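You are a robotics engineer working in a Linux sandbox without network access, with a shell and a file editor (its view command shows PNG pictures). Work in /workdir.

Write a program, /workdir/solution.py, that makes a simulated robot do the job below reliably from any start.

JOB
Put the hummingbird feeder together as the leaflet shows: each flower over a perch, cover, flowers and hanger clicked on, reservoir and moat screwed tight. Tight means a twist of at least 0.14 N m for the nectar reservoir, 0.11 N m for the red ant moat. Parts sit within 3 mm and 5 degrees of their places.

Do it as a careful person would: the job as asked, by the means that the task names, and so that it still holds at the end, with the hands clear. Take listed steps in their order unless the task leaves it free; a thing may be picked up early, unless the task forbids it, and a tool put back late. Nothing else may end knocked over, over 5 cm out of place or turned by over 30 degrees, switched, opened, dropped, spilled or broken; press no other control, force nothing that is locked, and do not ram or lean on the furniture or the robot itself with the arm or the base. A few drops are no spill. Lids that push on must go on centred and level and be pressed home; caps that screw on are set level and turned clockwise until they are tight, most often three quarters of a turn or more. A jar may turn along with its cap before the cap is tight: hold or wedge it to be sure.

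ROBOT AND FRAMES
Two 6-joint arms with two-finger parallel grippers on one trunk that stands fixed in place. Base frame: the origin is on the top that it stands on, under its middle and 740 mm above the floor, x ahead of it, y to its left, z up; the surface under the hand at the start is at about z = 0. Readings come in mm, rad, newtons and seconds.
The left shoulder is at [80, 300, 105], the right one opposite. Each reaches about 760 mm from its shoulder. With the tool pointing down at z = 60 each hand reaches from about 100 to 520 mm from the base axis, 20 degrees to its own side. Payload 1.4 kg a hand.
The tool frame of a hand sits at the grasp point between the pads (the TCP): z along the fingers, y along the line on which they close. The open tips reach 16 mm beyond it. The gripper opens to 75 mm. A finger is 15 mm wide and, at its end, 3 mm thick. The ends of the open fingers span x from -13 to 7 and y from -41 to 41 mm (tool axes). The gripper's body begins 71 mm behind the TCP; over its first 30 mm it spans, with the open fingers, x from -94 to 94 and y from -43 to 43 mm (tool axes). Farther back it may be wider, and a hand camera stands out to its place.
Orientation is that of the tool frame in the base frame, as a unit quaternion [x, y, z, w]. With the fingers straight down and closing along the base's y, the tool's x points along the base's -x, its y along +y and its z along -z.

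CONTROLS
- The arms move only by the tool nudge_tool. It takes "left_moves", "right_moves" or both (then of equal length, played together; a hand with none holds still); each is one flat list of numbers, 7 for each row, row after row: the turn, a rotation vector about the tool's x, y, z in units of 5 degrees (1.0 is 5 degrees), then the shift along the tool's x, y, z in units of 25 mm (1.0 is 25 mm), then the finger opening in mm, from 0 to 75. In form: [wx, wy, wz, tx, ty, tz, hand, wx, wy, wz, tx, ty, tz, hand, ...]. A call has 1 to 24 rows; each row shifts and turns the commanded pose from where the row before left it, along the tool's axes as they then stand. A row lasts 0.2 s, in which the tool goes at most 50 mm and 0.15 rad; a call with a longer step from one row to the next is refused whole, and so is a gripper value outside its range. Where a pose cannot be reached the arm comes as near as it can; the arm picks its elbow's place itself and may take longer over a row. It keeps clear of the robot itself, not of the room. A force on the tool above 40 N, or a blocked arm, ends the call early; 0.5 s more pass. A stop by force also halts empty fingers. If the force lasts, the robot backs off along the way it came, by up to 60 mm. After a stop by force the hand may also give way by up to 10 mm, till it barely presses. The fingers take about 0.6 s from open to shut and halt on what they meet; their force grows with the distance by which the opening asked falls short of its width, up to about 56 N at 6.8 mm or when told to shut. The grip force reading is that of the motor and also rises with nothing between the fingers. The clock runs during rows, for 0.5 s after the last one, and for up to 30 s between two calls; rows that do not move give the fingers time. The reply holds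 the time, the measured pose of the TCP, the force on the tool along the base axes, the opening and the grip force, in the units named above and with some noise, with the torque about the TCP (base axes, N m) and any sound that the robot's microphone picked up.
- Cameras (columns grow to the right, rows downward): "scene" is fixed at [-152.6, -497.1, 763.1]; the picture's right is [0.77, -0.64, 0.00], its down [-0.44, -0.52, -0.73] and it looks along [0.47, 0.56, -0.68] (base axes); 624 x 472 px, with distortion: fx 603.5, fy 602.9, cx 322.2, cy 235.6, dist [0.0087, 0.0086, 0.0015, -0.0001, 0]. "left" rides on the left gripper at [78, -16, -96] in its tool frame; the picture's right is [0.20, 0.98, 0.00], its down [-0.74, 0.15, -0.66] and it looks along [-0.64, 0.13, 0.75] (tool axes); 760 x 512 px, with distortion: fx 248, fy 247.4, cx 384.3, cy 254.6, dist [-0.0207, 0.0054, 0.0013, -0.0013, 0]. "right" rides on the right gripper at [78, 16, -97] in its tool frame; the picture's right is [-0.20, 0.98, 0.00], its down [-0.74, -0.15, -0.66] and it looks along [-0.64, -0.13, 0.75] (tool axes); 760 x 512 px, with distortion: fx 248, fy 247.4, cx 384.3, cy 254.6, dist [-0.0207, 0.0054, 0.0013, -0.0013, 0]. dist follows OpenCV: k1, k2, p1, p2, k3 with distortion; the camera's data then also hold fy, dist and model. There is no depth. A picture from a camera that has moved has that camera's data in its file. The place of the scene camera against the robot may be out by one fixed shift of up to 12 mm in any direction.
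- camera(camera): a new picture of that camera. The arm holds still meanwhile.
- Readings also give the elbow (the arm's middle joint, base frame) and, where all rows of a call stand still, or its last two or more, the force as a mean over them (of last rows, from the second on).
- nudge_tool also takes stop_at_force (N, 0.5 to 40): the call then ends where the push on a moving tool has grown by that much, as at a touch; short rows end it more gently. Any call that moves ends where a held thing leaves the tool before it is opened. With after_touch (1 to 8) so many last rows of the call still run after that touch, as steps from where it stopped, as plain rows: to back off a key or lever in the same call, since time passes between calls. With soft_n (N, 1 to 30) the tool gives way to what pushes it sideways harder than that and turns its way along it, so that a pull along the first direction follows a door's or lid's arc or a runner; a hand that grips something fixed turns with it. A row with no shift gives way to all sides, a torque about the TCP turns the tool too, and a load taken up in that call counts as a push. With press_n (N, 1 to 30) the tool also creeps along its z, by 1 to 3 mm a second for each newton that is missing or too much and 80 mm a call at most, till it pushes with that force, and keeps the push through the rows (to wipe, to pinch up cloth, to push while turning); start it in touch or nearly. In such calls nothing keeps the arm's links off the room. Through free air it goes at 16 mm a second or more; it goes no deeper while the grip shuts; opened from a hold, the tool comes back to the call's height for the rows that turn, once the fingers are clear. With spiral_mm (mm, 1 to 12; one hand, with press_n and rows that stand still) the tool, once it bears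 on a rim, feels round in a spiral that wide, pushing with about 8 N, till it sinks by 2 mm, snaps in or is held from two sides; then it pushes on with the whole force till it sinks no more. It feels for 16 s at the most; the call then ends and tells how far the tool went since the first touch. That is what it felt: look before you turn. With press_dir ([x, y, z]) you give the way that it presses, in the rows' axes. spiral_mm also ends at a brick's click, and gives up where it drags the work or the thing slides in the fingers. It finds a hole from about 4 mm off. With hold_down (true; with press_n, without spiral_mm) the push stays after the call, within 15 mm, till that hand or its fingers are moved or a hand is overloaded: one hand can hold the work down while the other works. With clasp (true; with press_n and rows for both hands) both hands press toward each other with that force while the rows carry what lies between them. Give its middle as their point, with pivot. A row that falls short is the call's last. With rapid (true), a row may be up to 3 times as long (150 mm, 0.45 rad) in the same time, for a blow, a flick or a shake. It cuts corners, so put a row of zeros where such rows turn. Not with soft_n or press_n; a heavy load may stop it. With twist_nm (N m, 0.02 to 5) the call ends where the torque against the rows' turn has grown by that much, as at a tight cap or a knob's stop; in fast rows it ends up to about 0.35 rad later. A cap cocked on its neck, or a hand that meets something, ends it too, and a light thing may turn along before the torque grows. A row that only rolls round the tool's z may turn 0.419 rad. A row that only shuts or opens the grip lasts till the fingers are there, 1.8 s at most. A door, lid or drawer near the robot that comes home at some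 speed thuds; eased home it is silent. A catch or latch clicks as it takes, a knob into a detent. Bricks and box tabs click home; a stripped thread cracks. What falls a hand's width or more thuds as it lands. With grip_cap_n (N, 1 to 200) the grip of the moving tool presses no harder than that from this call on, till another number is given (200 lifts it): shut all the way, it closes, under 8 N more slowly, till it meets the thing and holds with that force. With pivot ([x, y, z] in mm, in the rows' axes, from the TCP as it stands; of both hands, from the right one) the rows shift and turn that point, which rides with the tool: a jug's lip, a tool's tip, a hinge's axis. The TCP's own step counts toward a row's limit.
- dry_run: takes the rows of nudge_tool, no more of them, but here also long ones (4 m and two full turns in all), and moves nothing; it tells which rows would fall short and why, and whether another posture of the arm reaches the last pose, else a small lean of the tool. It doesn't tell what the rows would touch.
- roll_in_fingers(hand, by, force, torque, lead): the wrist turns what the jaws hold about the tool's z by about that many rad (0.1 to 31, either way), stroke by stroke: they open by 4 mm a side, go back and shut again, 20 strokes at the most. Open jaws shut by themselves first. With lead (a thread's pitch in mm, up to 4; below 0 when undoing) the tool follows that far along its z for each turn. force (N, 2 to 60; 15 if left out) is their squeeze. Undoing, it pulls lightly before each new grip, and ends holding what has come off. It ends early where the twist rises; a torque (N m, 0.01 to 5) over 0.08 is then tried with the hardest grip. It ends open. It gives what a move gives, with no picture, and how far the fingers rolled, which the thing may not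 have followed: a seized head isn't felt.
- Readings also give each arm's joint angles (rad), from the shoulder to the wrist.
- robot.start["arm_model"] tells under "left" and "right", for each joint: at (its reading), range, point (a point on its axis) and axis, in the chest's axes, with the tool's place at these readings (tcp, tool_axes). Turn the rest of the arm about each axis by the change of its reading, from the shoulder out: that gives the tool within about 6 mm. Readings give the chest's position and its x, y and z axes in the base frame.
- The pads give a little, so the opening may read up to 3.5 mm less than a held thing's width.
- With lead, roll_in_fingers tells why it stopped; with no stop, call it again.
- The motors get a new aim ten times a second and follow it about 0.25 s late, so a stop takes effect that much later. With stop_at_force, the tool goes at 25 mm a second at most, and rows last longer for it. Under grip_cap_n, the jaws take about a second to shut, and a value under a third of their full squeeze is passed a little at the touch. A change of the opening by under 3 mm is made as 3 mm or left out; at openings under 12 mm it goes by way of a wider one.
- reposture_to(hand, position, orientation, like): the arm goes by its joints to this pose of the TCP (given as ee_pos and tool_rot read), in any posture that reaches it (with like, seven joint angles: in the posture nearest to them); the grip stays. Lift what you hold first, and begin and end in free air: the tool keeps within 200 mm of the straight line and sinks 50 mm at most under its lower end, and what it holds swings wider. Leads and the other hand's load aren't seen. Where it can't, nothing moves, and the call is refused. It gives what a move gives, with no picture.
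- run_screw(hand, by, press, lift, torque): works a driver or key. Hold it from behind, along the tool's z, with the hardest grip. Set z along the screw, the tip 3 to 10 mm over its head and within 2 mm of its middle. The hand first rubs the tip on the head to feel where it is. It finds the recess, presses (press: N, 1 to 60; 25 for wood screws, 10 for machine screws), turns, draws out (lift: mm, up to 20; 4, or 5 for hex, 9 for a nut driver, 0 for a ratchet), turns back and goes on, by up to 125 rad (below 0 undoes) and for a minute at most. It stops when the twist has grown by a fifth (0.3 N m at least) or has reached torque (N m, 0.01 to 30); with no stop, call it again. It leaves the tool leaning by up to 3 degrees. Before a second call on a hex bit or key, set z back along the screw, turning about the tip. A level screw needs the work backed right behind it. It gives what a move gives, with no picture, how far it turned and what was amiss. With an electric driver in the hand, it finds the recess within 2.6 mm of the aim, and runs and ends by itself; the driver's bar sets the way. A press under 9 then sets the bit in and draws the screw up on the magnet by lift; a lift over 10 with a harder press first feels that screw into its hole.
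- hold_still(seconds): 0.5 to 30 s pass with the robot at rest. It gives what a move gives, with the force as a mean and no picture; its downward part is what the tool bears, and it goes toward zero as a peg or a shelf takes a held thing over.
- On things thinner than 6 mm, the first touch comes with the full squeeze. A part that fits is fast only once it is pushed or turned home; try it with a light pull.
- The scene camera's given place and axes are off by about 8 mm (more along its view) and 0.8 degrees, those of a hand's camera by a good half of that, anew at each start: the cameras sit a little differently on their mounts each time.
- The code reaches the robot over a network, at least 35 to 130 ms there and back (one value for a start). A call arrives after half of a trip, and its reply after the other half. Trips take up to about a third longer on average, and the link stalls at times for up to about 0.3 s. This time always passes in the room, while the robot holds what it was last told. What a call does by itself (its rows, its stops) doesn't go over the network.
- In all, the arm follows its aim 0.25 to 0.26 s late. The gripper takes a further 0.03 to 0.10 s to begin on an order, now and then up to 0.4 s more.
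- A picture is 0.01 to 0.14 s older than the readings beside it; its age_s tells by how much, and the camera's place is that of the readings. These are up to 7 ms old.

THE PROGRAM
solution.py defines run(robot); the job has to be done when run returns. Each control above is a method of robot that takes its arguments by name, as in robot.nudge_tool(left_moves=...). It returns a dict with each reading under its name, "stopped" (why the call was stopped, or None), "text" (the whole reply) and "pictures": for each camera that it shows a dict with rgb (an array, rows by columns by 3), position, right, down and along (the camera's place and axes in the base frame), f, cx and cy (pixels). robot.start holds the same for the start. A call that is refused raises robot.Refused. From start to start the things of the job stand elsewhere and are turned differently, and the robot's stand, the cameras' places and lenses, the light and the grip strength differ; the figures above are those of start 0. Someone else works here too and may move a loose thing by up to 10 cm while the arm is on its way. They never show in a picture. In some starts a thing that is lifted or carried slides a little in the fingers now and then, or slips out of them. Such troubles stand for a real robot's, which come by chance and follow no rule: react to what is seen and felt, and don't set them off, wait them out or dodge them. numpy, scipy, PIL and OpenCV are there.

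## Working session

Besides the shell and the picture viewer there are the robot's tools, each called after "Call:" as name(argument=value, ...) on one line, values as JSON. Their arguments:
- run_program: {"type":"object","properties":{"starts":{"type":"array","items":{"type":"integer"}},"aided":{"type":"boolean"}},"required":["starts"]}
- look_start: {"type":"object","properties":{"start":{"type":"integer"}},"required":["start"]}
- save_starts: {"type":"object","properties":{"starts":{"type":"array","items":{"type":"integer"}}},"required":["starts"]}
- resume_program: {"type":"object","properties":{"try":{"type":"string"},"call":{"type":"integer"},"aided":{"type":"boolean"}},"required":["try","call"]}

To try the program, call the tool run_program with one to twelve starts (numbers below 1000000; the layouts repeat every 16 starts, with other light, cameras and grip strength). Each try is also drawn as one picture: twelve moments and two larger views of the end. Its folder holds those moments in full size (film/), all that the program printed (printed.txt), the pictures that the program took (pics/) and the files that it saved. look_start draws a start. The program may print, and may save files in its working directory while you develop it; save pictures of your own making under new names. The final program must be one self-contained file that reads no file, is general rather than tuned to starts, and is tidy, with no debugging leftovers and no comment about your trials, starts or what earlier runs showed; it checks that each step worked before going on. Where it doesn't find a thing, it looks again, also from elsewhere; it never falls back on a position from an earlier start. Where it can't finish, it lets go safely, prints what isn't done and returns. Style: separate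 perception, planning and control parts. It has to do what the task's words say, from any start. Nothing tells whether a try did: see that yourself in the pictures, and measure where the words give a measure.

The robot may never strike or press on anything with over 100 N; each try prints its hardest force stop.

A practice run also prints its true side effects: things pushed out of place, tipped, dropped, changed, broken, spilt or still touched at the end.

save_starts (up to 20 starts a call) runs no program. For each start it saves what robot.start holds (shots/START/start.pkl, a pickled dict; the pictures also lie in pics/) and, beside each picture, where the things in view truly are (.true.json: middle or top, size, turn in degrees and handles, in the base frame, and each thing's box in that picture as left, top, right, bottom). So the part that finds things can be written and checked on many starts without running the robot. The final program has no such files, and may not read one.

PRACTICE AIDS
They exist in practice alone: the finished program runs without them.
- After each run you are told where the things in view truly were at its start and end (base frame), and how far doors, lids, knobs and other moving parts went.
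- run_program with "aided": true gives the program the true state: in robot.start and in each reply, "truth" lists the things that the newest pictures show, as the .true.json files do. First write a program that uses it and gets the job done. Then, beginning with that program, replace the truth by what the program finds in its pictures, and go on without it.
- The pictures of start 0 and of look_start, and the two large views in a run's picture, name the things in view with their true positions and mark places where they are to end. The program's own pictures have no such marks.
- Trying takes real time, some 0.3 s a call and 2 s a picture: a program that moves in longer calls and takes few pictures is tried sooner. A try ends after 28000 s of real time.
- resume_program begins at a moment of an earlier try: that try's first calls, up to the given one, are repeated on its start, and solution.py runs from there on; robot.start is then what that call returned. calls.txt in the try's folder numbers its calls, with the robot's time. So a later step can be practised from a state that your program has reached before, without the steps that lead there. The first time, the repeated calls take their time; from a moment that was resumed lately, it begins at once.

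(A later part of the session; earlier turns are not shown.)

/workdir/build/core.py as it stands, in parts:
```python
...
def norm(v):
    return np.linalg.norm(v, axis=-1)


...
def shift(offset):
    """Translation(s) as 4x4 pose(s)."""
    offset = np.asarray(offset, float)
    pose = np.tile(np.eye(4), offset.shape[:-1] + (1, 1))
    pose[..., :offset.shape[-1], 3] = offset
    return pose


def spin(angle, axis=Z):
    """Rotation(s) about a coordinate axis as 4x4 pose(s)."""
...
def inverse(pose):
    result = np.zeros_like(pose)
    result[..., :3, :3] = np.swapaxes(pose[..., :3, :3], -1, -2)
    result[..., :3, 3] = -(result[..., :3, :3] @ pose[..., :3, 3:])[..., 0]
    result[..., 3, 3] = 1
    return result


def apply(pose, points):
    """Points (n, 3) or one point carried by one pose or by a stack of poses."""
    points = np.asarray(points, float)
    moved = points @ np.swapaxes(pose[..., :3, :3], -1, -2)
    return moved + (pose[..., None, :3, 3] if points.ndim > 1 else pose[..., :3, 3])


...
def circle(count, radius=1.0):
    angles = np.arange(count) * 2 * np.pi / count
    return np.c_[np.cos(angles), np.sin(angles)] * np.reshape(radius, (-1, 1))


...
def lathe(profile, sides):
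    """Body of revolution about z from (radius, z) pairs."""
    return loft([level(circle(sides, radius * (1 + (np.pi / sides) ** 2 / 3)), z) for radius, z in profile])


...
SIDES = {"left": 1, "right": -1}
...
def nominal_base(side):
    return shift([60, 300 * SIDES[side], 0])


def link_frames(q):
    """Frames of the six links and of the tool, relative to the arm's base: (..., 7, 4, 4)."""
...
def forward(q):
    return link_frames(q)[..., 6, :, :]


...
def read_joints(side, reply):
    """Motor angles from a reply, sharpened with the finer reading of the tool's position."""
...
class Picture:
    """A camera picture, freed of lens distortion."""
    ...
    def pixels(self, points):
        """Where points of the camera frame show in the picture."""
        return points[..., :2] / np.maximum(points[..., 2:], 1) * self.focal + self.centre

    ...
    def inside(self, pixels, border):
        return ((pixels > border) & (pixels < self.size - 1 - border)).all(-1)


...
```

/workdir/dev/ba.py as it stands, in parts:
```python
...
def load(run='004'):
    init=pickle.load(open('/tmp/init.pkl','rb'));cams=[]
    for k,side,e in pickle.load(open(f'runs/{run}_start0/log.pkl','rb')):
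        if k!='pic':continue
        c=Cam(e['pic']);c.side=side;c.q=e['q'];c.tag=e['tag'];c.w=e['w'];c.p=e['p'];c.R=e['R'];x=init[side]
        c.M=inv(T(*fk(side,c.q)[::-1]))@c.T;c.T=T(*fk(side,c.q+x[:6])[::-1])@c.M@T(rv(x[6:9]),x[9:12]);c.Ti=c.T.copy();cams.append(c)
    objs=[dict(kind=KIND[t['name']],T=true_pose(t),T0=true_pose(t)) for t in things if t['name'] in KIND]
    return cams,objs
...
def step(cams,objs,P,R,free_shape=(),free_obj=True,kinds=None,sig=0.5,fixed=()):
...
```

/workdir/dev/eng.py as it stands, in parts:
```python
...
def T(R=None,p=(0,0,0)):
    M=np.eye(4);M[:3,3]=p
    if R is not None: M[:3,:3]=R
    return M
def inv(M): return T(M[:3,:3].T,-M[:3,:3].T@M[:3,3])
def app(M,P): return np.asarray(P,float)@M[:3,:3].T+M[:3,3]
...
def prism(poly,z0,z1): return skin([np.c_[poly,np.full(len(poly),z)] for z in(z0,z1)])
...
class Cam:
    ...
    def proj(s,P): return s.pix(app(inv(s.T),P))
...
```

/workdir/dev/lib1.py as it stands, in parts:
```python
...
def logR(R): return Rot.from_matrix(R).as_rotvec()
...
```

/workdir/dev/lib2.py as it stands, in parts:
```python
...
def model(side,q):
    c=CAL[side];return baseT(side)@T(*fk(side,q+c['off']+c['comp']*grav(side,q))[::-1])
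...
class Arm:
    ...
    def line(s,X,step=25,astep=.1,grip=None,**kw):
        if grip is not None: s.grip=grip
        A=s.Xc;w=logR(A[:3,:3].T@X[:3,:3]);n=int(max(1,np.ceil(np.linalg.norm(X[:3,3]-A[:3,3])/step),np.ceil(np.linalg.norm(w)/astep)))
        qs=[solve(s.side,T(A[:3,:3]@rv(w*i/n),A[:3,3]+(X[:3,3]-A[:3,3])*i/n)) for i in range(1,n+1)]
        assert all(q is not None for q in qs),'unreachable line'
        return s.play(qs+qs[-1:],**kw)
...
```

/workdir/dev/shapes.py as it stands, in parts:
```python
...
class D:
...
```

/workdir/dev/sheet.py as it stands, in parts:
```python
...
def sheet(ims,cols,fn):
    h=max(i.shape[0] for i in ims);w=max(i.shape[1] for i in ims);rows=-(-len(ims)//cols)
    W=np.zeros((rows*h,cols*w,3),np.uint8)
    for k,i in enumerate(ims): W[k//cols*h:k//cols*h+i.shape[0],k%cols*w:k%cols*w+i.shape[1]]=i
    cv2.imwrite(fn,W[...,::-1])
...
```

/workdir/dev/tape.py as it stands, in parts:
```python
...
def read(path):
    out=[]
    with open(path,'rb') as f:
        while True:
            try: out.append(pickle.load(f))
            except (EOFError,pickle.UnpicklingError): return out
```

View /workdir/start0/pics/000_scene.png

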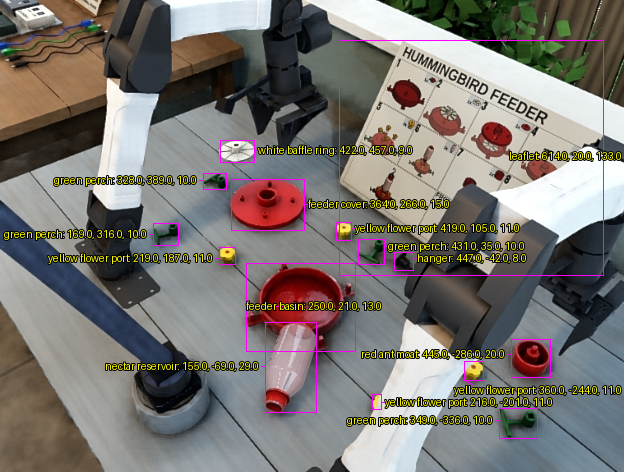

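```bash
cd /workdir && cat map.py && python3 map.py; ls -la /tmp/*.png | head -20; python3 -c "
import pickle
c=pickle.load(open('/tmp/ba3.pkl','rb')) if False else None
"; python3 - <<'E'
import sys;sys.path.insert(0,'/workdir/dev')
import pickle,numpy as np
from eng import *
for f in('ba3','poses3'):
    x=pickle.load(open(f'/tmp/{f}.pkl','rb'));print(f,type(x),len(x),[type(a) for a in x][:4])
    if f=='ba3':
        for a in x:
            if isinstance(a,dict): 
                for k,v in a.items(): print(k,{n:round(float(u),2) for n,u in v.items()})
E
```

```text
import json,numpy as np,cv2
col={'feeder basin':(0,0,150),'white baffle ring':(160,160,160),'green perch':(0,140,0),'feeder cover':(0,0,255),'yellow flower port':(0,200,220),'nectar reservoir':(180,150,255),'red ant moat':(50,0,200),'hanger':(0,0,0),'drying block':(80,160,200),'leaflet':(200,100,0)}
S=0.3
W=np.full((4*300,4*480,3),255,np.uint8)
for s in range(16):
    im=np.full((300,480,3),255,np.uint8)
    P=lambda x,y:(int(240-y*S),int(270-x*S))
    t=json.load(open(f'shots/{s}/pics/000_scene.true.json'))
    for sy in(300,-300):
        cv2.circle(im,P(60,sy),int(35*S),(0,0,0),1); cv2.circle(im,P(60,sy),int(520*S),(220,220,220),1)
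    cv2.circle(im,P(0,0),int(45*S),(0,0,0),1)
    for x in t['things']:
        c=x['centre'];n=x['name'];a=np.radians(x['yaw'])
        if n in('leaflet','drying block'):
            R=np.array([[np.cos(a),-np.sin(a)],[np.sin(a),np.cos(a)]])
            pts=[P(*(np.array(c[:2])+R@np.array([i*x['size'][0]/2,j*x['size'][1]/2]))) for i,j in((1,1),(1,-1),(-1,-1),(-1,1))]
            cv2.polylines(im,[np.array(pts)],True,col[n],2)
        else:
            r=x['size'][0]/2
            if n in('nectar reservoir','hanger'): cv2.circle(im,P(*c[:2]),int(x['size'][2]/2*S),col[n],1)
            cv2.circle(im,P(*c[:2]),int(r*S),col[n],-1)
    cv2.putText(im,str(s),(5,20),0,0.7,(0,0,0),2);cv2.rectangle(im,(0,0),(479,299),(0,0,0),1)
    W[300*(s//4):300*(s//4+1),480*(s%4):480*(s%4+1)]=im
cv2.imwrite('/tmp/map.png',W)
-rw-r--r-- 1 agent agent 2062327 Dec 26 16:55 /tmp/a.png
-rw-r--r-- 1 agent agent 2507682 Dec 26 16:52 /tmp/b.png
-rw-r--r-- 1 agent agent 1716868 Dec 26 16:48 /tmp/c.png
-rw-r--r-- 1 agent agent  138521 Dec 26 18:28 /tmp/map.png
-rw-r--r-- 1 agent agent 1478588 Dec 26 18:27 /tmp/s.png
-rw-r--r-- 1 agent agent 4712682 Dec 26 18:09 /tmp/sc.png
-rw-r--r-- 1 agent agent 4073440 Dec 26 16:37 /tmp/sc0.png
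-rw-r--r-- 1 agent agent 3241965 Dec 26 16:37 /tmp/sc1.png
ba3 <class 'tuple'> 3 [<class 'list'>, <class 'list'>, <class 'dict'>]
basin {'R': 67.19, 'Ri': 64.05, 'H': 26.0, 'Rb': 66.92, 'zf': 5.26, 'Rf': 63.55, 'rp': 5.03, 'hp': 19.57, 'lw': 8.53, 'lr': 92.2, 'lh': 4.55, 'pr': 83.97, 'pw': 3.42, 'ph': 20.82}
cover {'R': 70.5, 'h0': -0.42, 'h': 11.19, 'hd': 11.33, 'Rc': 18.76, 'Ri': 14.11, 'H': 29.0, 'sr': 48.42, 'rs': 3.69, 'sh': 20.79, 'st': 21.99, 'rd': 1.7}
baffle {'R': 35.0, 'h': 3.53, 'Rh': 10.2, 'Ri': 5.02, 'H': 18.0}
perch {'R': 7.78, 'H': 19.0, 'hw': 3.67, 'aw': 2.79, 'ah': 3.92, 'bx': 31.69, 'br': 2.82, 'bl': 21.79, 'bz': 3.28}
flower {'pc': 0.15, 'pr': 13.34, 'H': 22.0, 'h': 14.81, 'rs': 8.6, 'ro': 3.66}
moat {'R': 24.0, 'Ri': 21.4, 'H': 26.13, 'zf': 4.42, 'rp': 9.02, 'hp': 28.19, 'rq': 3.86, 'hq': 39.07}
hanger {'R': 14.0, 'h': 2.76, 'rb': 8.4, 'hb': 16.21, 'rc': 8.59, 'hc': 18.07, 'w': 2.21, 'zc': 45.95, 'rr': 13.88, 'z0': 27.73, 'a0': -0.74, 'a1': 3.58}
block {'w': 40.0, 'h': 6.92, 'R': 29.95, 'Ri': 14.76, 'H': 26.0}
bottle {'rn': 13.83, 'z1': 17.17, 'rf': 18.72, 'z2': 18.37, 'r2': 14.23, 'z3': 25.86, 'R': 29.0, 'z4': 45.26, 'z5': 121.32, 'r6': 22.19, 'z6': 130.33, 'r7': 18.5, 'z7': 132.12, 'z8': 135.05, 'rs': 3.78, 'H': 149.0}
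poses3 <class 'list'> 57 [<class 'dict'>, <class 'dict'>, <class 'dict'>, <class 'dict'>]
```

View /tmp/map.png

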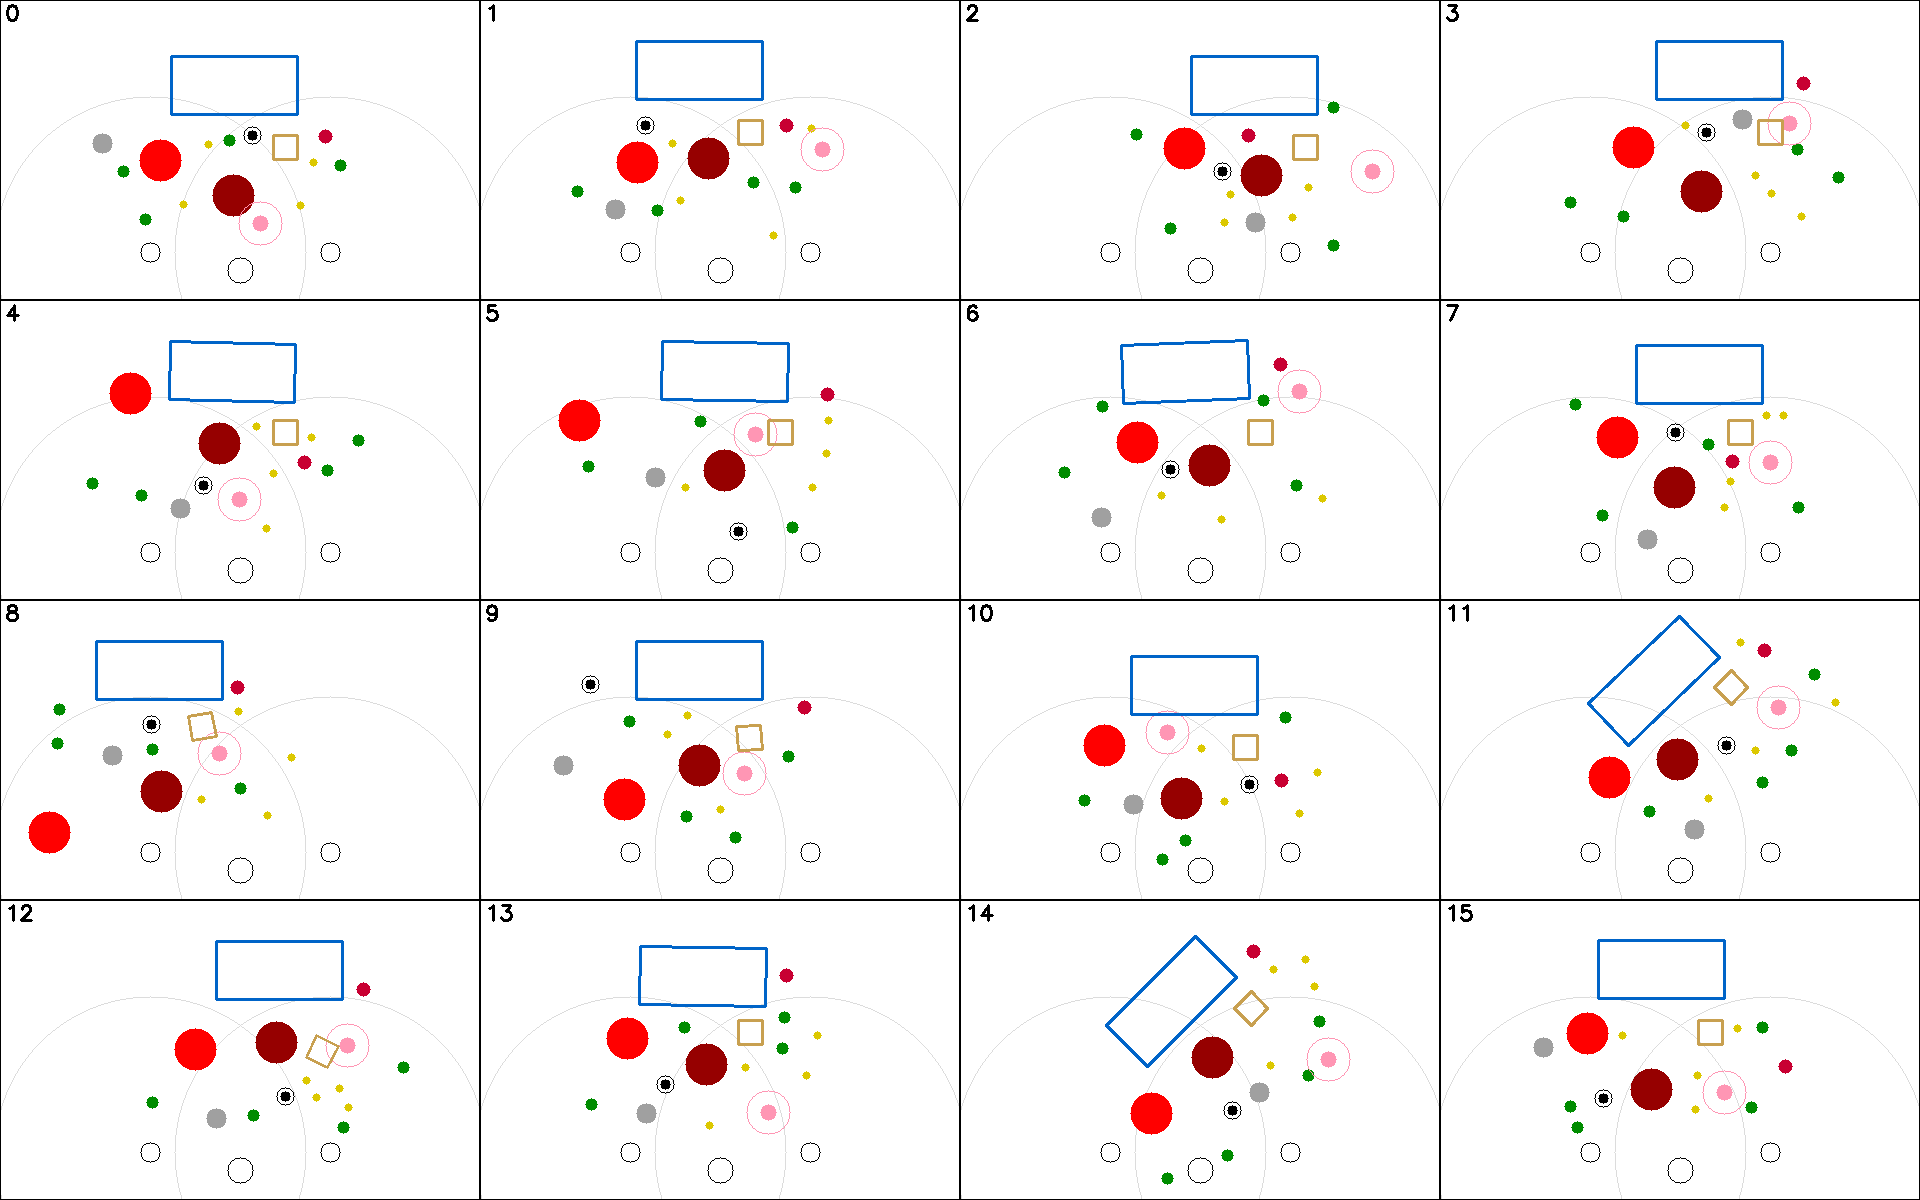

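```bash
cd /workdir && export OMP_NUM_THREADS=1 && cat > /tmp/flow.py <<'E'
import sys;sys.path.insert(0,'/workdir/dev')
from ba import *
cams,objs,P=pickle.load(open('/tmp/ba3.pkl','rb'))
# rectified top views of flowers, averaged over cameras
ims=[]
for ob in objs:
    if ob['kind']!='flower': continue
    g=(np.arange(400)-199.5)/10
    X=np.stack([*np.meshgrid(g,-g),np.full((400,400),22.)],-1)
    cs=sorted(cams,key=lambda c:np.linalg.norm(c.T[:3,3]-ob['T'][:3,3]))[:2]
    for c in cs:
        u=c.proj(app(T(None,ob['T'][:3,3]),X.reshape(-1,3))).reshape(400,400,2).astype(np.float32)
        im=cv2.remap(c.rgb,u,None,cv2.INTER_CUBIC)
        for r in(10,13.3): cv2.circle(im,(200,200),int(r*10),(0,0,255),1)
        a=np.arctan2(ob['T0'][1,0],ob['T0'][0,0]);cv2.line(im,(200,200),(int(200+190*np.cos(a)),int(200-190*np.sin(a))),(255,0,0),1)
        ims.append(im)
ob=[o for o in objs if o['kind']=='hanger'][0]
for c in sorted(cams,key=lambda c:np.linalg.norm(c.T[:3,3]-ob['T'][:3,3]))[:4]:
    g=(np.arange(400)-199.5)/5.5;x,z=np.meshgrid(g,31-g);X=np.stack([x,0*x,z],-1)
    im=cv2.remap(c.rgb,c.proj(app(ob['T'],X.reshape(-1,3))).reshape(400,400,2).astype(np.float32),None,cv2.INTER_CUBIC);im=(255*(im/255.)**.5).astype(np.uint8)
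    for v in range(-30,31,10): cv2.line(im,(int(199.5+v*5.5),0),(int(199.5+v*5.5),399),(0,0,255),1)
    for v in range(0,70,10): cv2.line(im,(0,int(199.5+(31-v)*5.5)),(399,int(199.5+(31-v)*5.5)),(0,0,255),1)
    ims.append(im)
sheet(ims,4,'/tmp/s.png')
E
python3 /tmp/flow.py
```

```text
Traceback (most recent call last):
  File "/tmp/flow.py", line 12, in <module>
    u=c.proj(app(T(None,ob['T'][:3,3]),X.reshape(-1,3))).reshape(400,400,2).astype(np.float32)
      ^^^^^^
AttributeError: 'numpy.ndarray' object has no attribute 'proj'. Did you mean: 'prod'?
```

View /tmp/s.png

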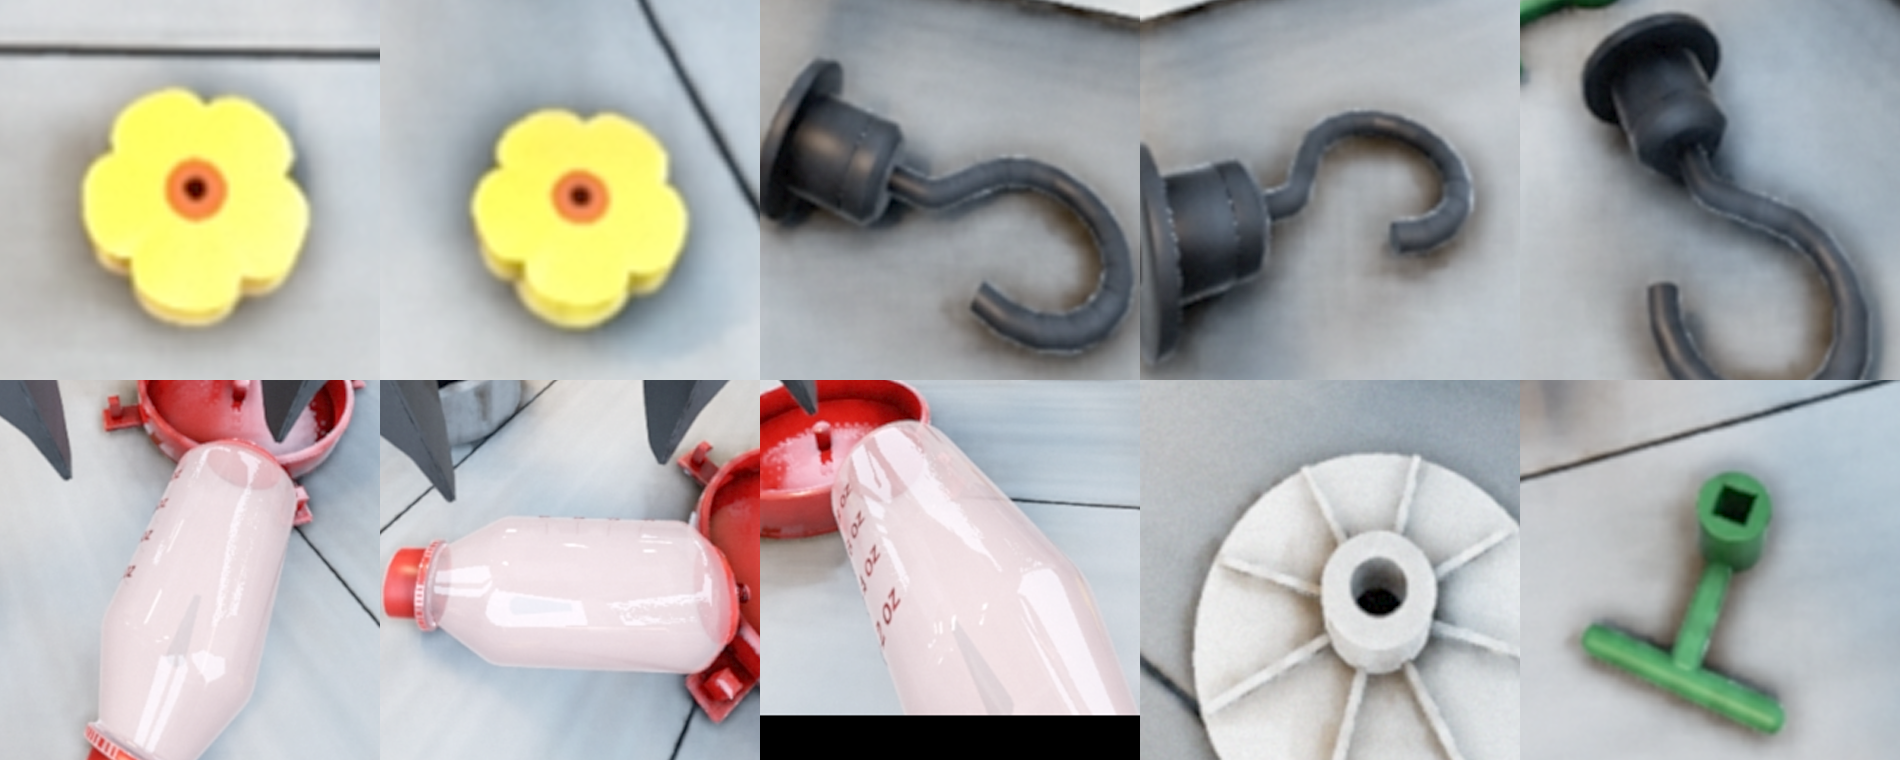

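```bash
cd /workdir && export OMP_NUM_THREADS=1 && sed -i "s#^cams,objs,P=.*#Ts,objs,P=pickle.load(open('/tmp/ba3.pkl','rb'));cams,_=load()\nfor c,t in zip(cams,Ts): c.T=t#" /tmp/flow.py && python3 /tmp/flow.py
```

```text
(no output)
```

View /tmp/s.png

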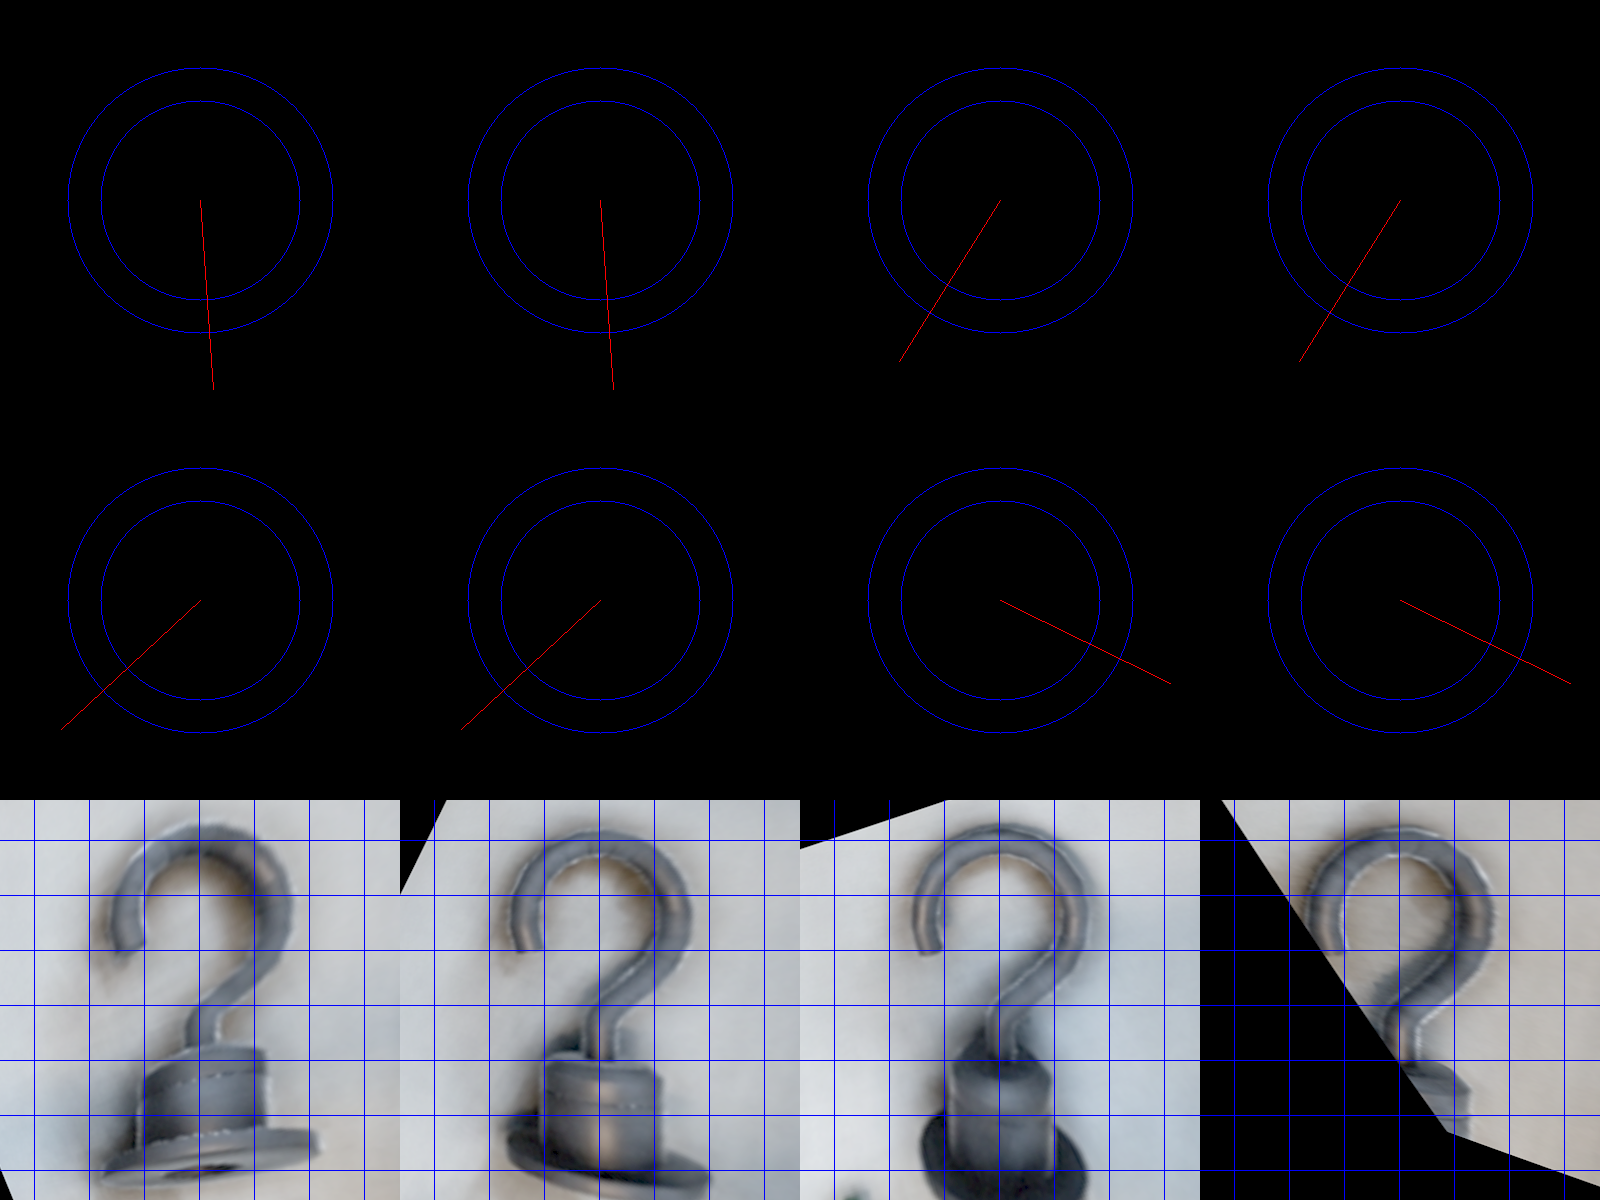

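```bash
cd /workdir && export OMP_NUM_THREADS=1 && cat > /tmp/flow.py <<'E'
import sys;sys.path.insert(0,'/workdir/dev')
from ba import *
import shapes,ba
Ts,objs,P=pickle.load(open('/tmp/ba3.pkl','rb'));cams,_=load()
for c,t in zip(cams,Ts): c.T=t
old=shapes.pieces
def pcs(kind,d):
    p=shapes.D(d)
    if kind=='flower':
        a=np.arange(40)*np.pi/20;b=(a+np.pi/5)%(2*np.pi/5)-np.pi/5;r=p.pc*np.cos(b)+np.sqrt(p.pr**2-(p.pc*np.sin(b))**2)
        return [prism(np.c_[r*np.cos(a),r*np.sin(a)],p.h,p.H),lathe([(p.rs,0),(p.rs,p.h)],24),lathe([(p.ro,p.H),(p.ro,p.H+.1)],16)]
    return old(kind,d)
ba.pieces=pcs
P['flower'].update(pc=6.5,pr=7.3)
ims=[]
for ob in objs:
    if ob['kind']!='flower': continue
    g=(np.arange(400)-199.5)/10
    X=np.stack([*np.meshgrid(g,-g),np.full((400,400),22.)],-1)
    cs=[c for c in cams if (lambda u,z:z>0 and 60<u[0]<700 and 40<u[1]<300)(c.proj(ob['T'][:3,3]),app(inv(c.T),ob['T'][:3,3])[2])]
    cs=sorted(cs,key=lambda c:np.linalg.norm(c.T[:3,3]-ob['T'][:3,3]))[:2]
    for c in cs:
        u=c.proj(app(T(None,ob['T'][:3,3]),X.reshape(-1,3))).reshape(400,400,2).astype(np.float32)
        im=cv2.remap(c.rgb,u,None,cv2.INTER_CUBIC)
        for r in(10,13.3): cv2.circle(im,(200,200),int(r*10),(0,0,255),1)
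        a=np.arctan2(ob['T0'][1,0],ob['T0'][0,0]);cv2.line(im,(200,200),(int(200+190*np.cos(a)),int(200-190*np.sin(a))),(255,0,0),1)
        ims.append(im)
    ob['T'][:3,:3]=ob['T0'][:3,:3]
sheet(ims,4,'/tmp/s.png')
for R in(3,2,2,1.5): step(cams,objs,P,R,free_shape=['flower'],fixed=[('flower','H')])
print(P['flower'],[np.degrees(logR(inv(o['T0'])[:3,:3]@o['T'][:3,:3]))[2].round(1) for o in objs if o['kind']=='flower'])
E
python3 /tmp/flow.py
```

```text
R 3 med 0.41 41886
R 2 med 0.383 39917
R 2 med 0.375 39858
R 1.5 med 0.353 38660
{'pc': np.float64(1.899304254591364), 'pr': np.float64(11.65496845591182), 'H': 22, 'h': np.float64(14.752029655140243), 'rs': np.float64(8.619591089918854), 'ro': np.float64(3.672534980137005)} [np.float64(-0.2), np.float64(-0.2), np.float64(-0.3), np.float64(-1.0)]
```

View /tmp/s.png

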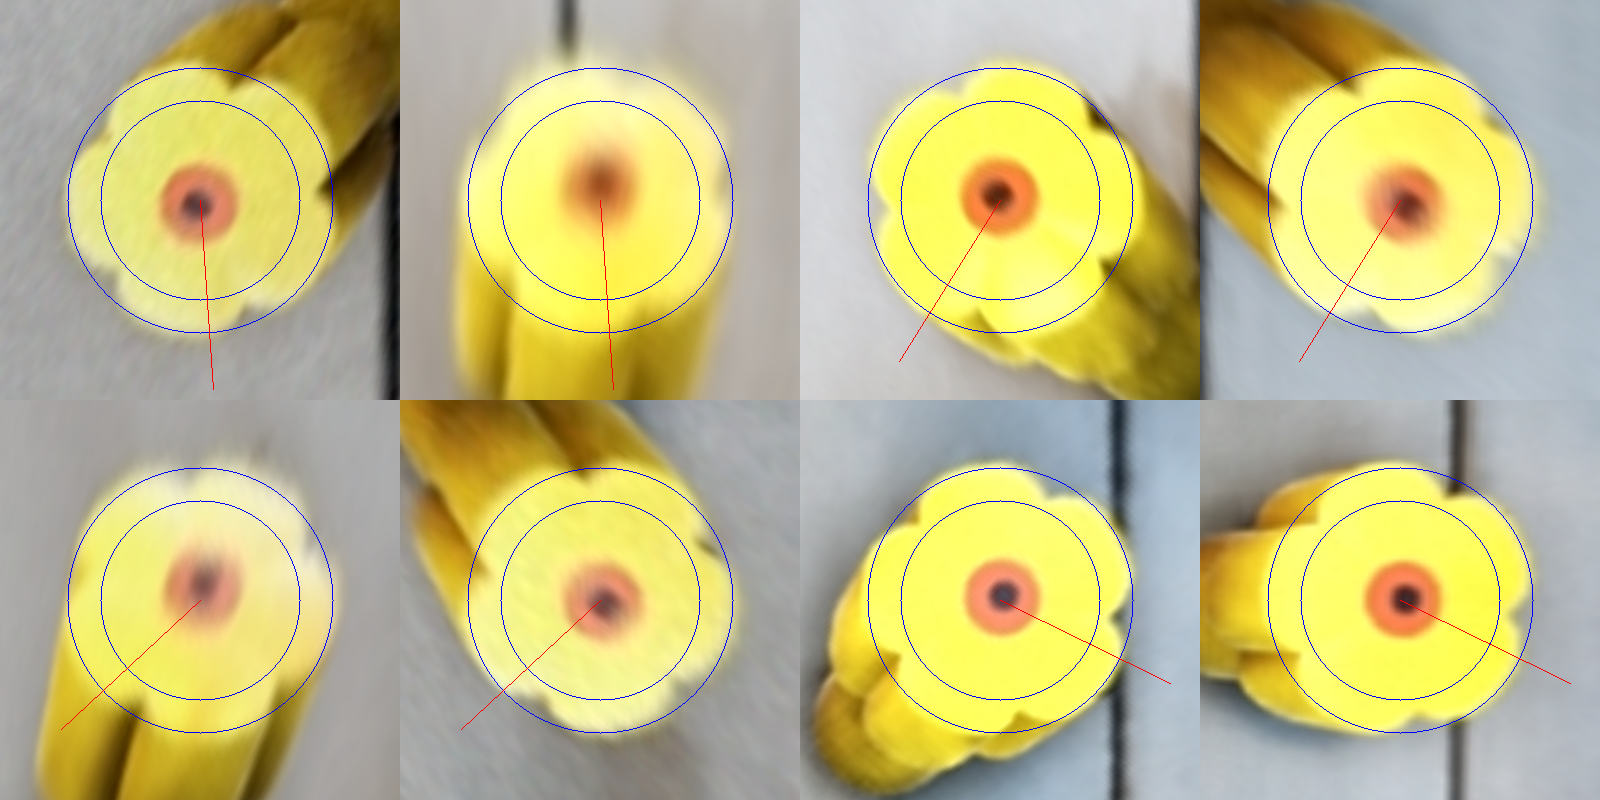

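```bash
cd /workdir && export OMP_NUM_THREADS=1 && cat > /tmp/leaf.py <<'E'
import sys;sys.path[:0]=['/workdir/build','/workdir/dev']
from core import *
import pickle,json
from sheet import sheet
import lib2
t=[x for x in json.load(open('shots/0/pics/000_scene.true.json'))['things'] if x['name']=='leaflet'][0];print(t)
d0=pickle.load(open('shots/0/start.pkl','rb'))
def mount(side,d):
    M=inverse(nominal_base(side)@forward(read_joints(side,d)))@Picture(side,d['pictures'][side]).stated_pose;M[:3,3]=[78.2,-16.4*SIDES[side],-96.4];return M
ims=[]
def draw(pic,cam,t):
    L=shift(np.r_[t['centre'][:2],0])@spin(np.radians(t['yaw']+90));im=pic.rgb.clip(0,255).astype(np.uint8).copy()
    def line(a,b,c):
        p=apply(inverse(cam)@L,np.linspace(a,b,30));p=p[p[:,2]>10]
        if len(p)>1: cv2.polylines(im,[np.round(pic.pixels(p)*16).astype(np.int32)],False,c,1,cv2.LINE_AA,4)
    for y in(-210,210):
        line([-96.5,y,0],[96.5,y,0],(0,0,255));line([-96.5,y,0],[0,y,265],(255,0,0));line([-96.5,y,0],[-96.5,y,265],(0,0,255));line([-96.5,y,265],[96.5,y,265],(0,0,255));line([96.5,y,0],[96.5,y,265],(0,0,255))
    line([-96.5,-210,0],[-96.5,210,0],(255,0,0));line([0,-210,265],[0,210,265],(255,0,0))
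    return im
for k,side,e in pickle.load(open('/workdir/runs/005_start0/log.pkl','rb')):
    if k=='pic' and e['tag']=='leaf':
        pic=Picture(side,e['pic']);ims.append(draw(pic,lib2.model(side,e['q'])@mount(side,d0),t))
print(len(ims));ims=ims[:4]
for s in(4,14):
    d=pickle.load(open(f'shots/{s}/start.pkl','rb'));t=[x for x in json.load(open(f'shots/{s}/pics/000_scene.true.json'))['things'] if x['name']=='leaflet'][0]
    pic=Picture('scene',d['pictures']['scene']);ims.append(draw(pic,pic.stated_pose,t))
sheet(ims,3 if len(ims)>4 else 2,'/tmp/s.png')
E
python3 /tmp/leaf.py
```

```text
{'name': 'leaflet', 'centre': [614.0, 20.0, 133.0], 'size': [420.0, 193.0, 265.0], 'yaw': -90.0, 'tilt': 0, 'foot_top_z': [0.0, 265.0], 'box': [339, 40, 603, 275]}
8
```

View /tmp/s.png

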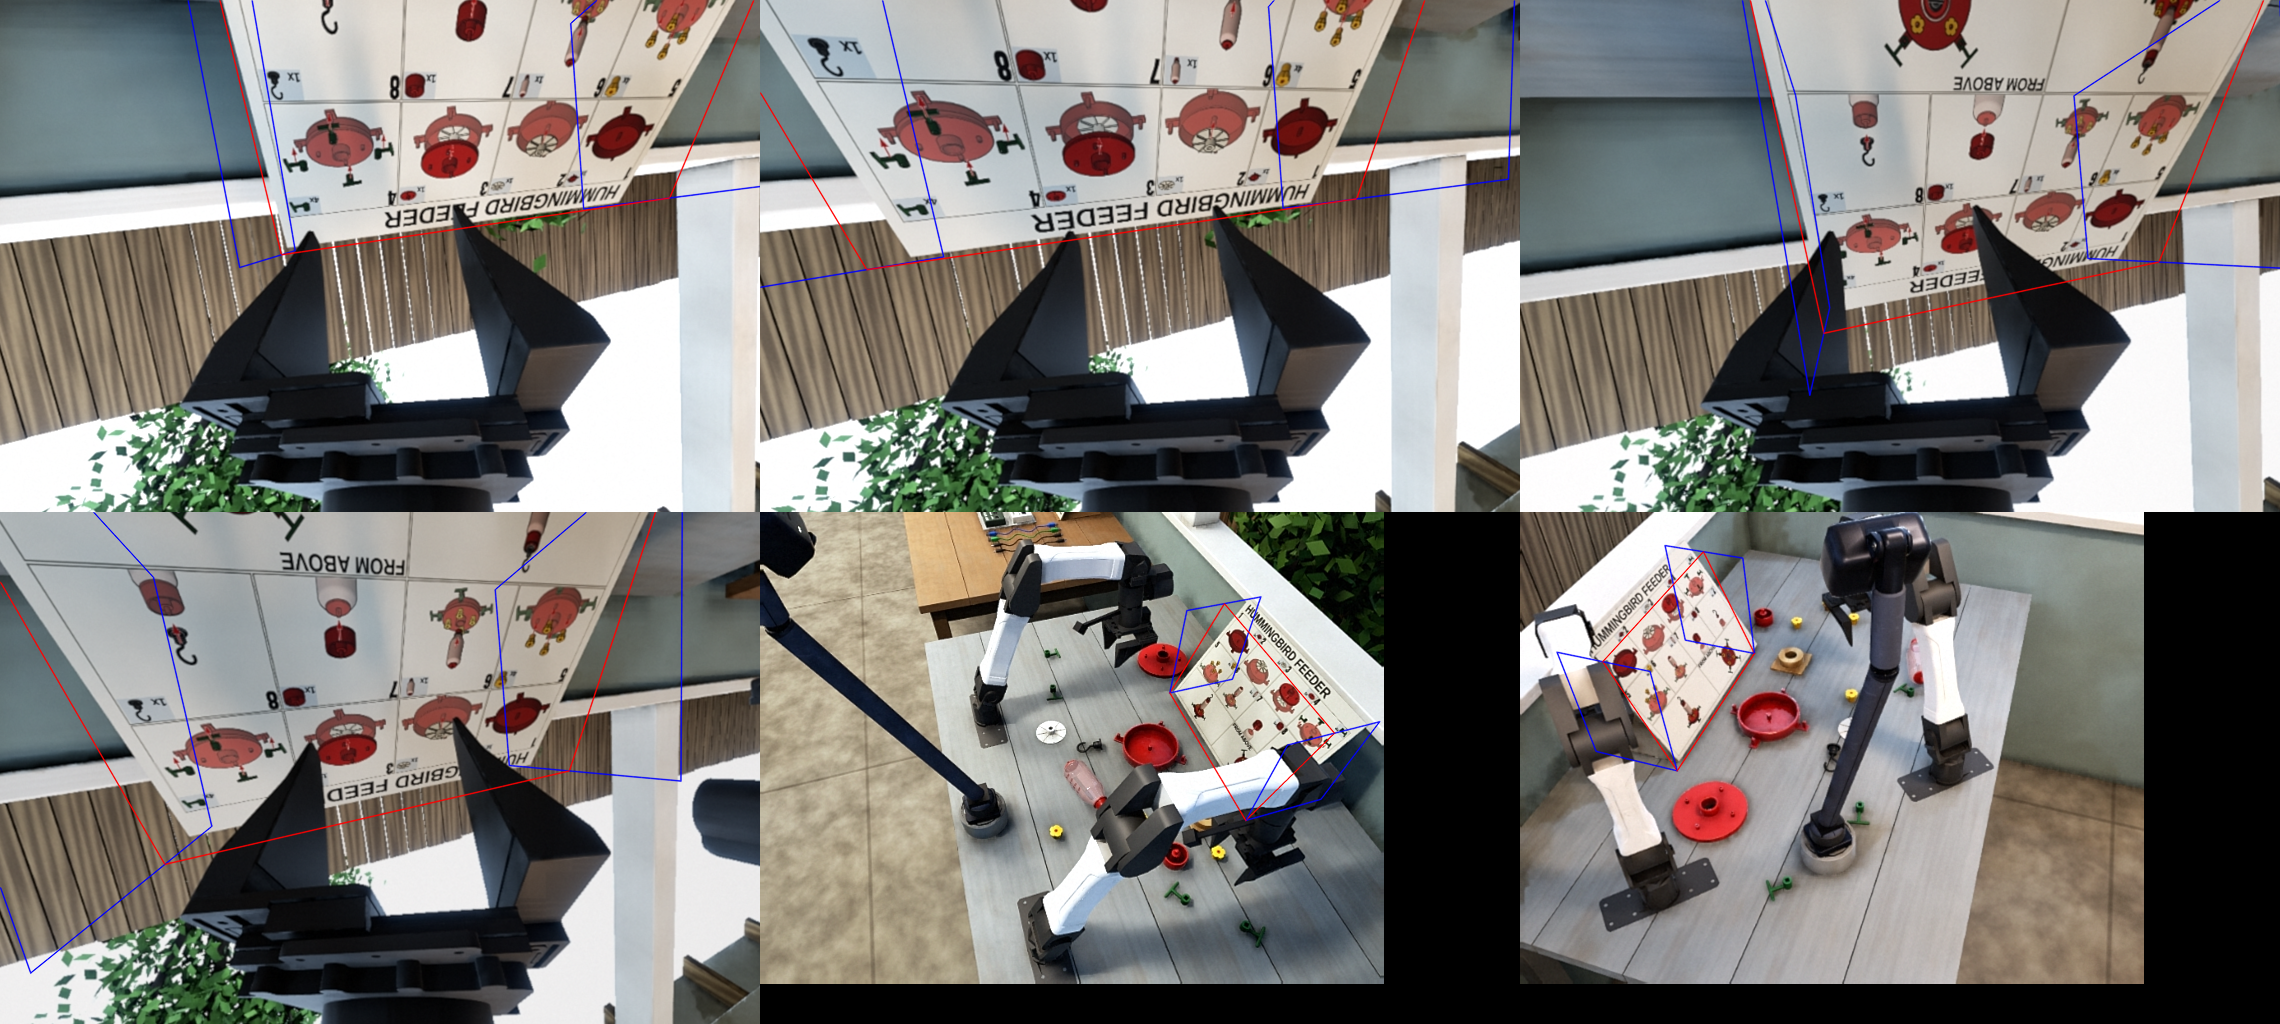

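```bash
cd /workdir && export OMP_NUM_THREADS=1 && cat > /tmp/arm.py <<'E'
import sys;sys.path[:0]=['/workdir/build','/workdir/dev']
from core import *
import pickle,json,glob,tape
from sheet import sheet
def beads(a,b,n,r): return np.c_[np.linspace(a,b,n),np.full(n,r)]
L=[np.vstack([beads((0,0,-70),(0,0,-35),2,42),beads((20,-12,0),(20,12,0),2,42)]),
np.vstack([beads((0,0,45),(0,0,220),6,34),beads((0,-14,264),(0,14,264),2,42)]),
np.vstack([beads((-30,0,20),(-60,0,55),2,44),beads((-60,0,95),(-60,0,215),5,31),beads((-60,-8,245),(-60,8,245),2,38)]),
np.vstack([beads((-10,0,38),(0,0,74),2,36),beads((-55,0,74),(-30,0,74),2,36)]),
np.zeros((0,4)),
beads((0,0,25),(0,0,60),2,34)]
ims=[]
for f in sorted(glob.glob('runs/040*/tape.pkl')):
    T=tape.read(f);last=T[0][2]
    for i,(n,kw,d,_) in enumerate(T):
        if 'left_ee_pos' in d: last=d
        if 'scene' in (d.get('pictures') or {}):
            pic=Picture('scene',d['pictures']['scene']);C=inverse(pic.stated_pose)
            for side in SIDES:
                F=nominal_base(side)@link_frames(read_joints(side,last));c=apply(C,F[4,:3,3]);u=pic.pixels(c);s=3.2*c[2]/pic.focal[0]/1.7
                if not pic.inside(u,50) or c[2]/pic.focal[0]>1.5: continue
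                M=np.array([[s,0,300-s*u[0]],[0,s,250-s*u[1]]]);im=cv2.warpAffine(pic.rgb,M,(600,600),flags=cv2.INTER_CUBIC);im=(255*(im.clip(0,255)/255)**.55).astype(np.uint8)
                for k,S in enumerate(L):
                    for p in S:
                        c=apply(C@F[k],p[:3]);cv2.circle(im,tuple((M@np.r_[pic.pixels(c),1]).astype(int).tolist()),int(p[3]*pic.focal[0]/c[2]*s),[(255,0,0),(0,160,0),(0,0,255),(255,0,255),0,(255,128,0)][k],1,cv2.LINE_AA)
                for p in([0,0,0],[0,37,16],[0,-37,16],[78,-16*SIDES[side],-97],[-94,43,-71],[-94,-43,-71]):
                    cv2.circle(im,tuple((M@np.r_[pic.pixels(apply(C@F[6],p)),1]).astype(int).tolist()),3,(0,255,255),-1)
                ims.append((c[2]/pic.focal[0],f,i,side,im))
print(len(ims));ims.sort(key=lambda a:a[0]);seen={};out=[]
for a in ims:
    k=a[1],a[3]
    if seen.get(k,0)<2: seen[k]=seen.get(k,0)+1;out.append(a[4])
sheet(out[:8],4,'/tmp/s.png')
E
python3 /tmp/arm.py
```

```text
5
```

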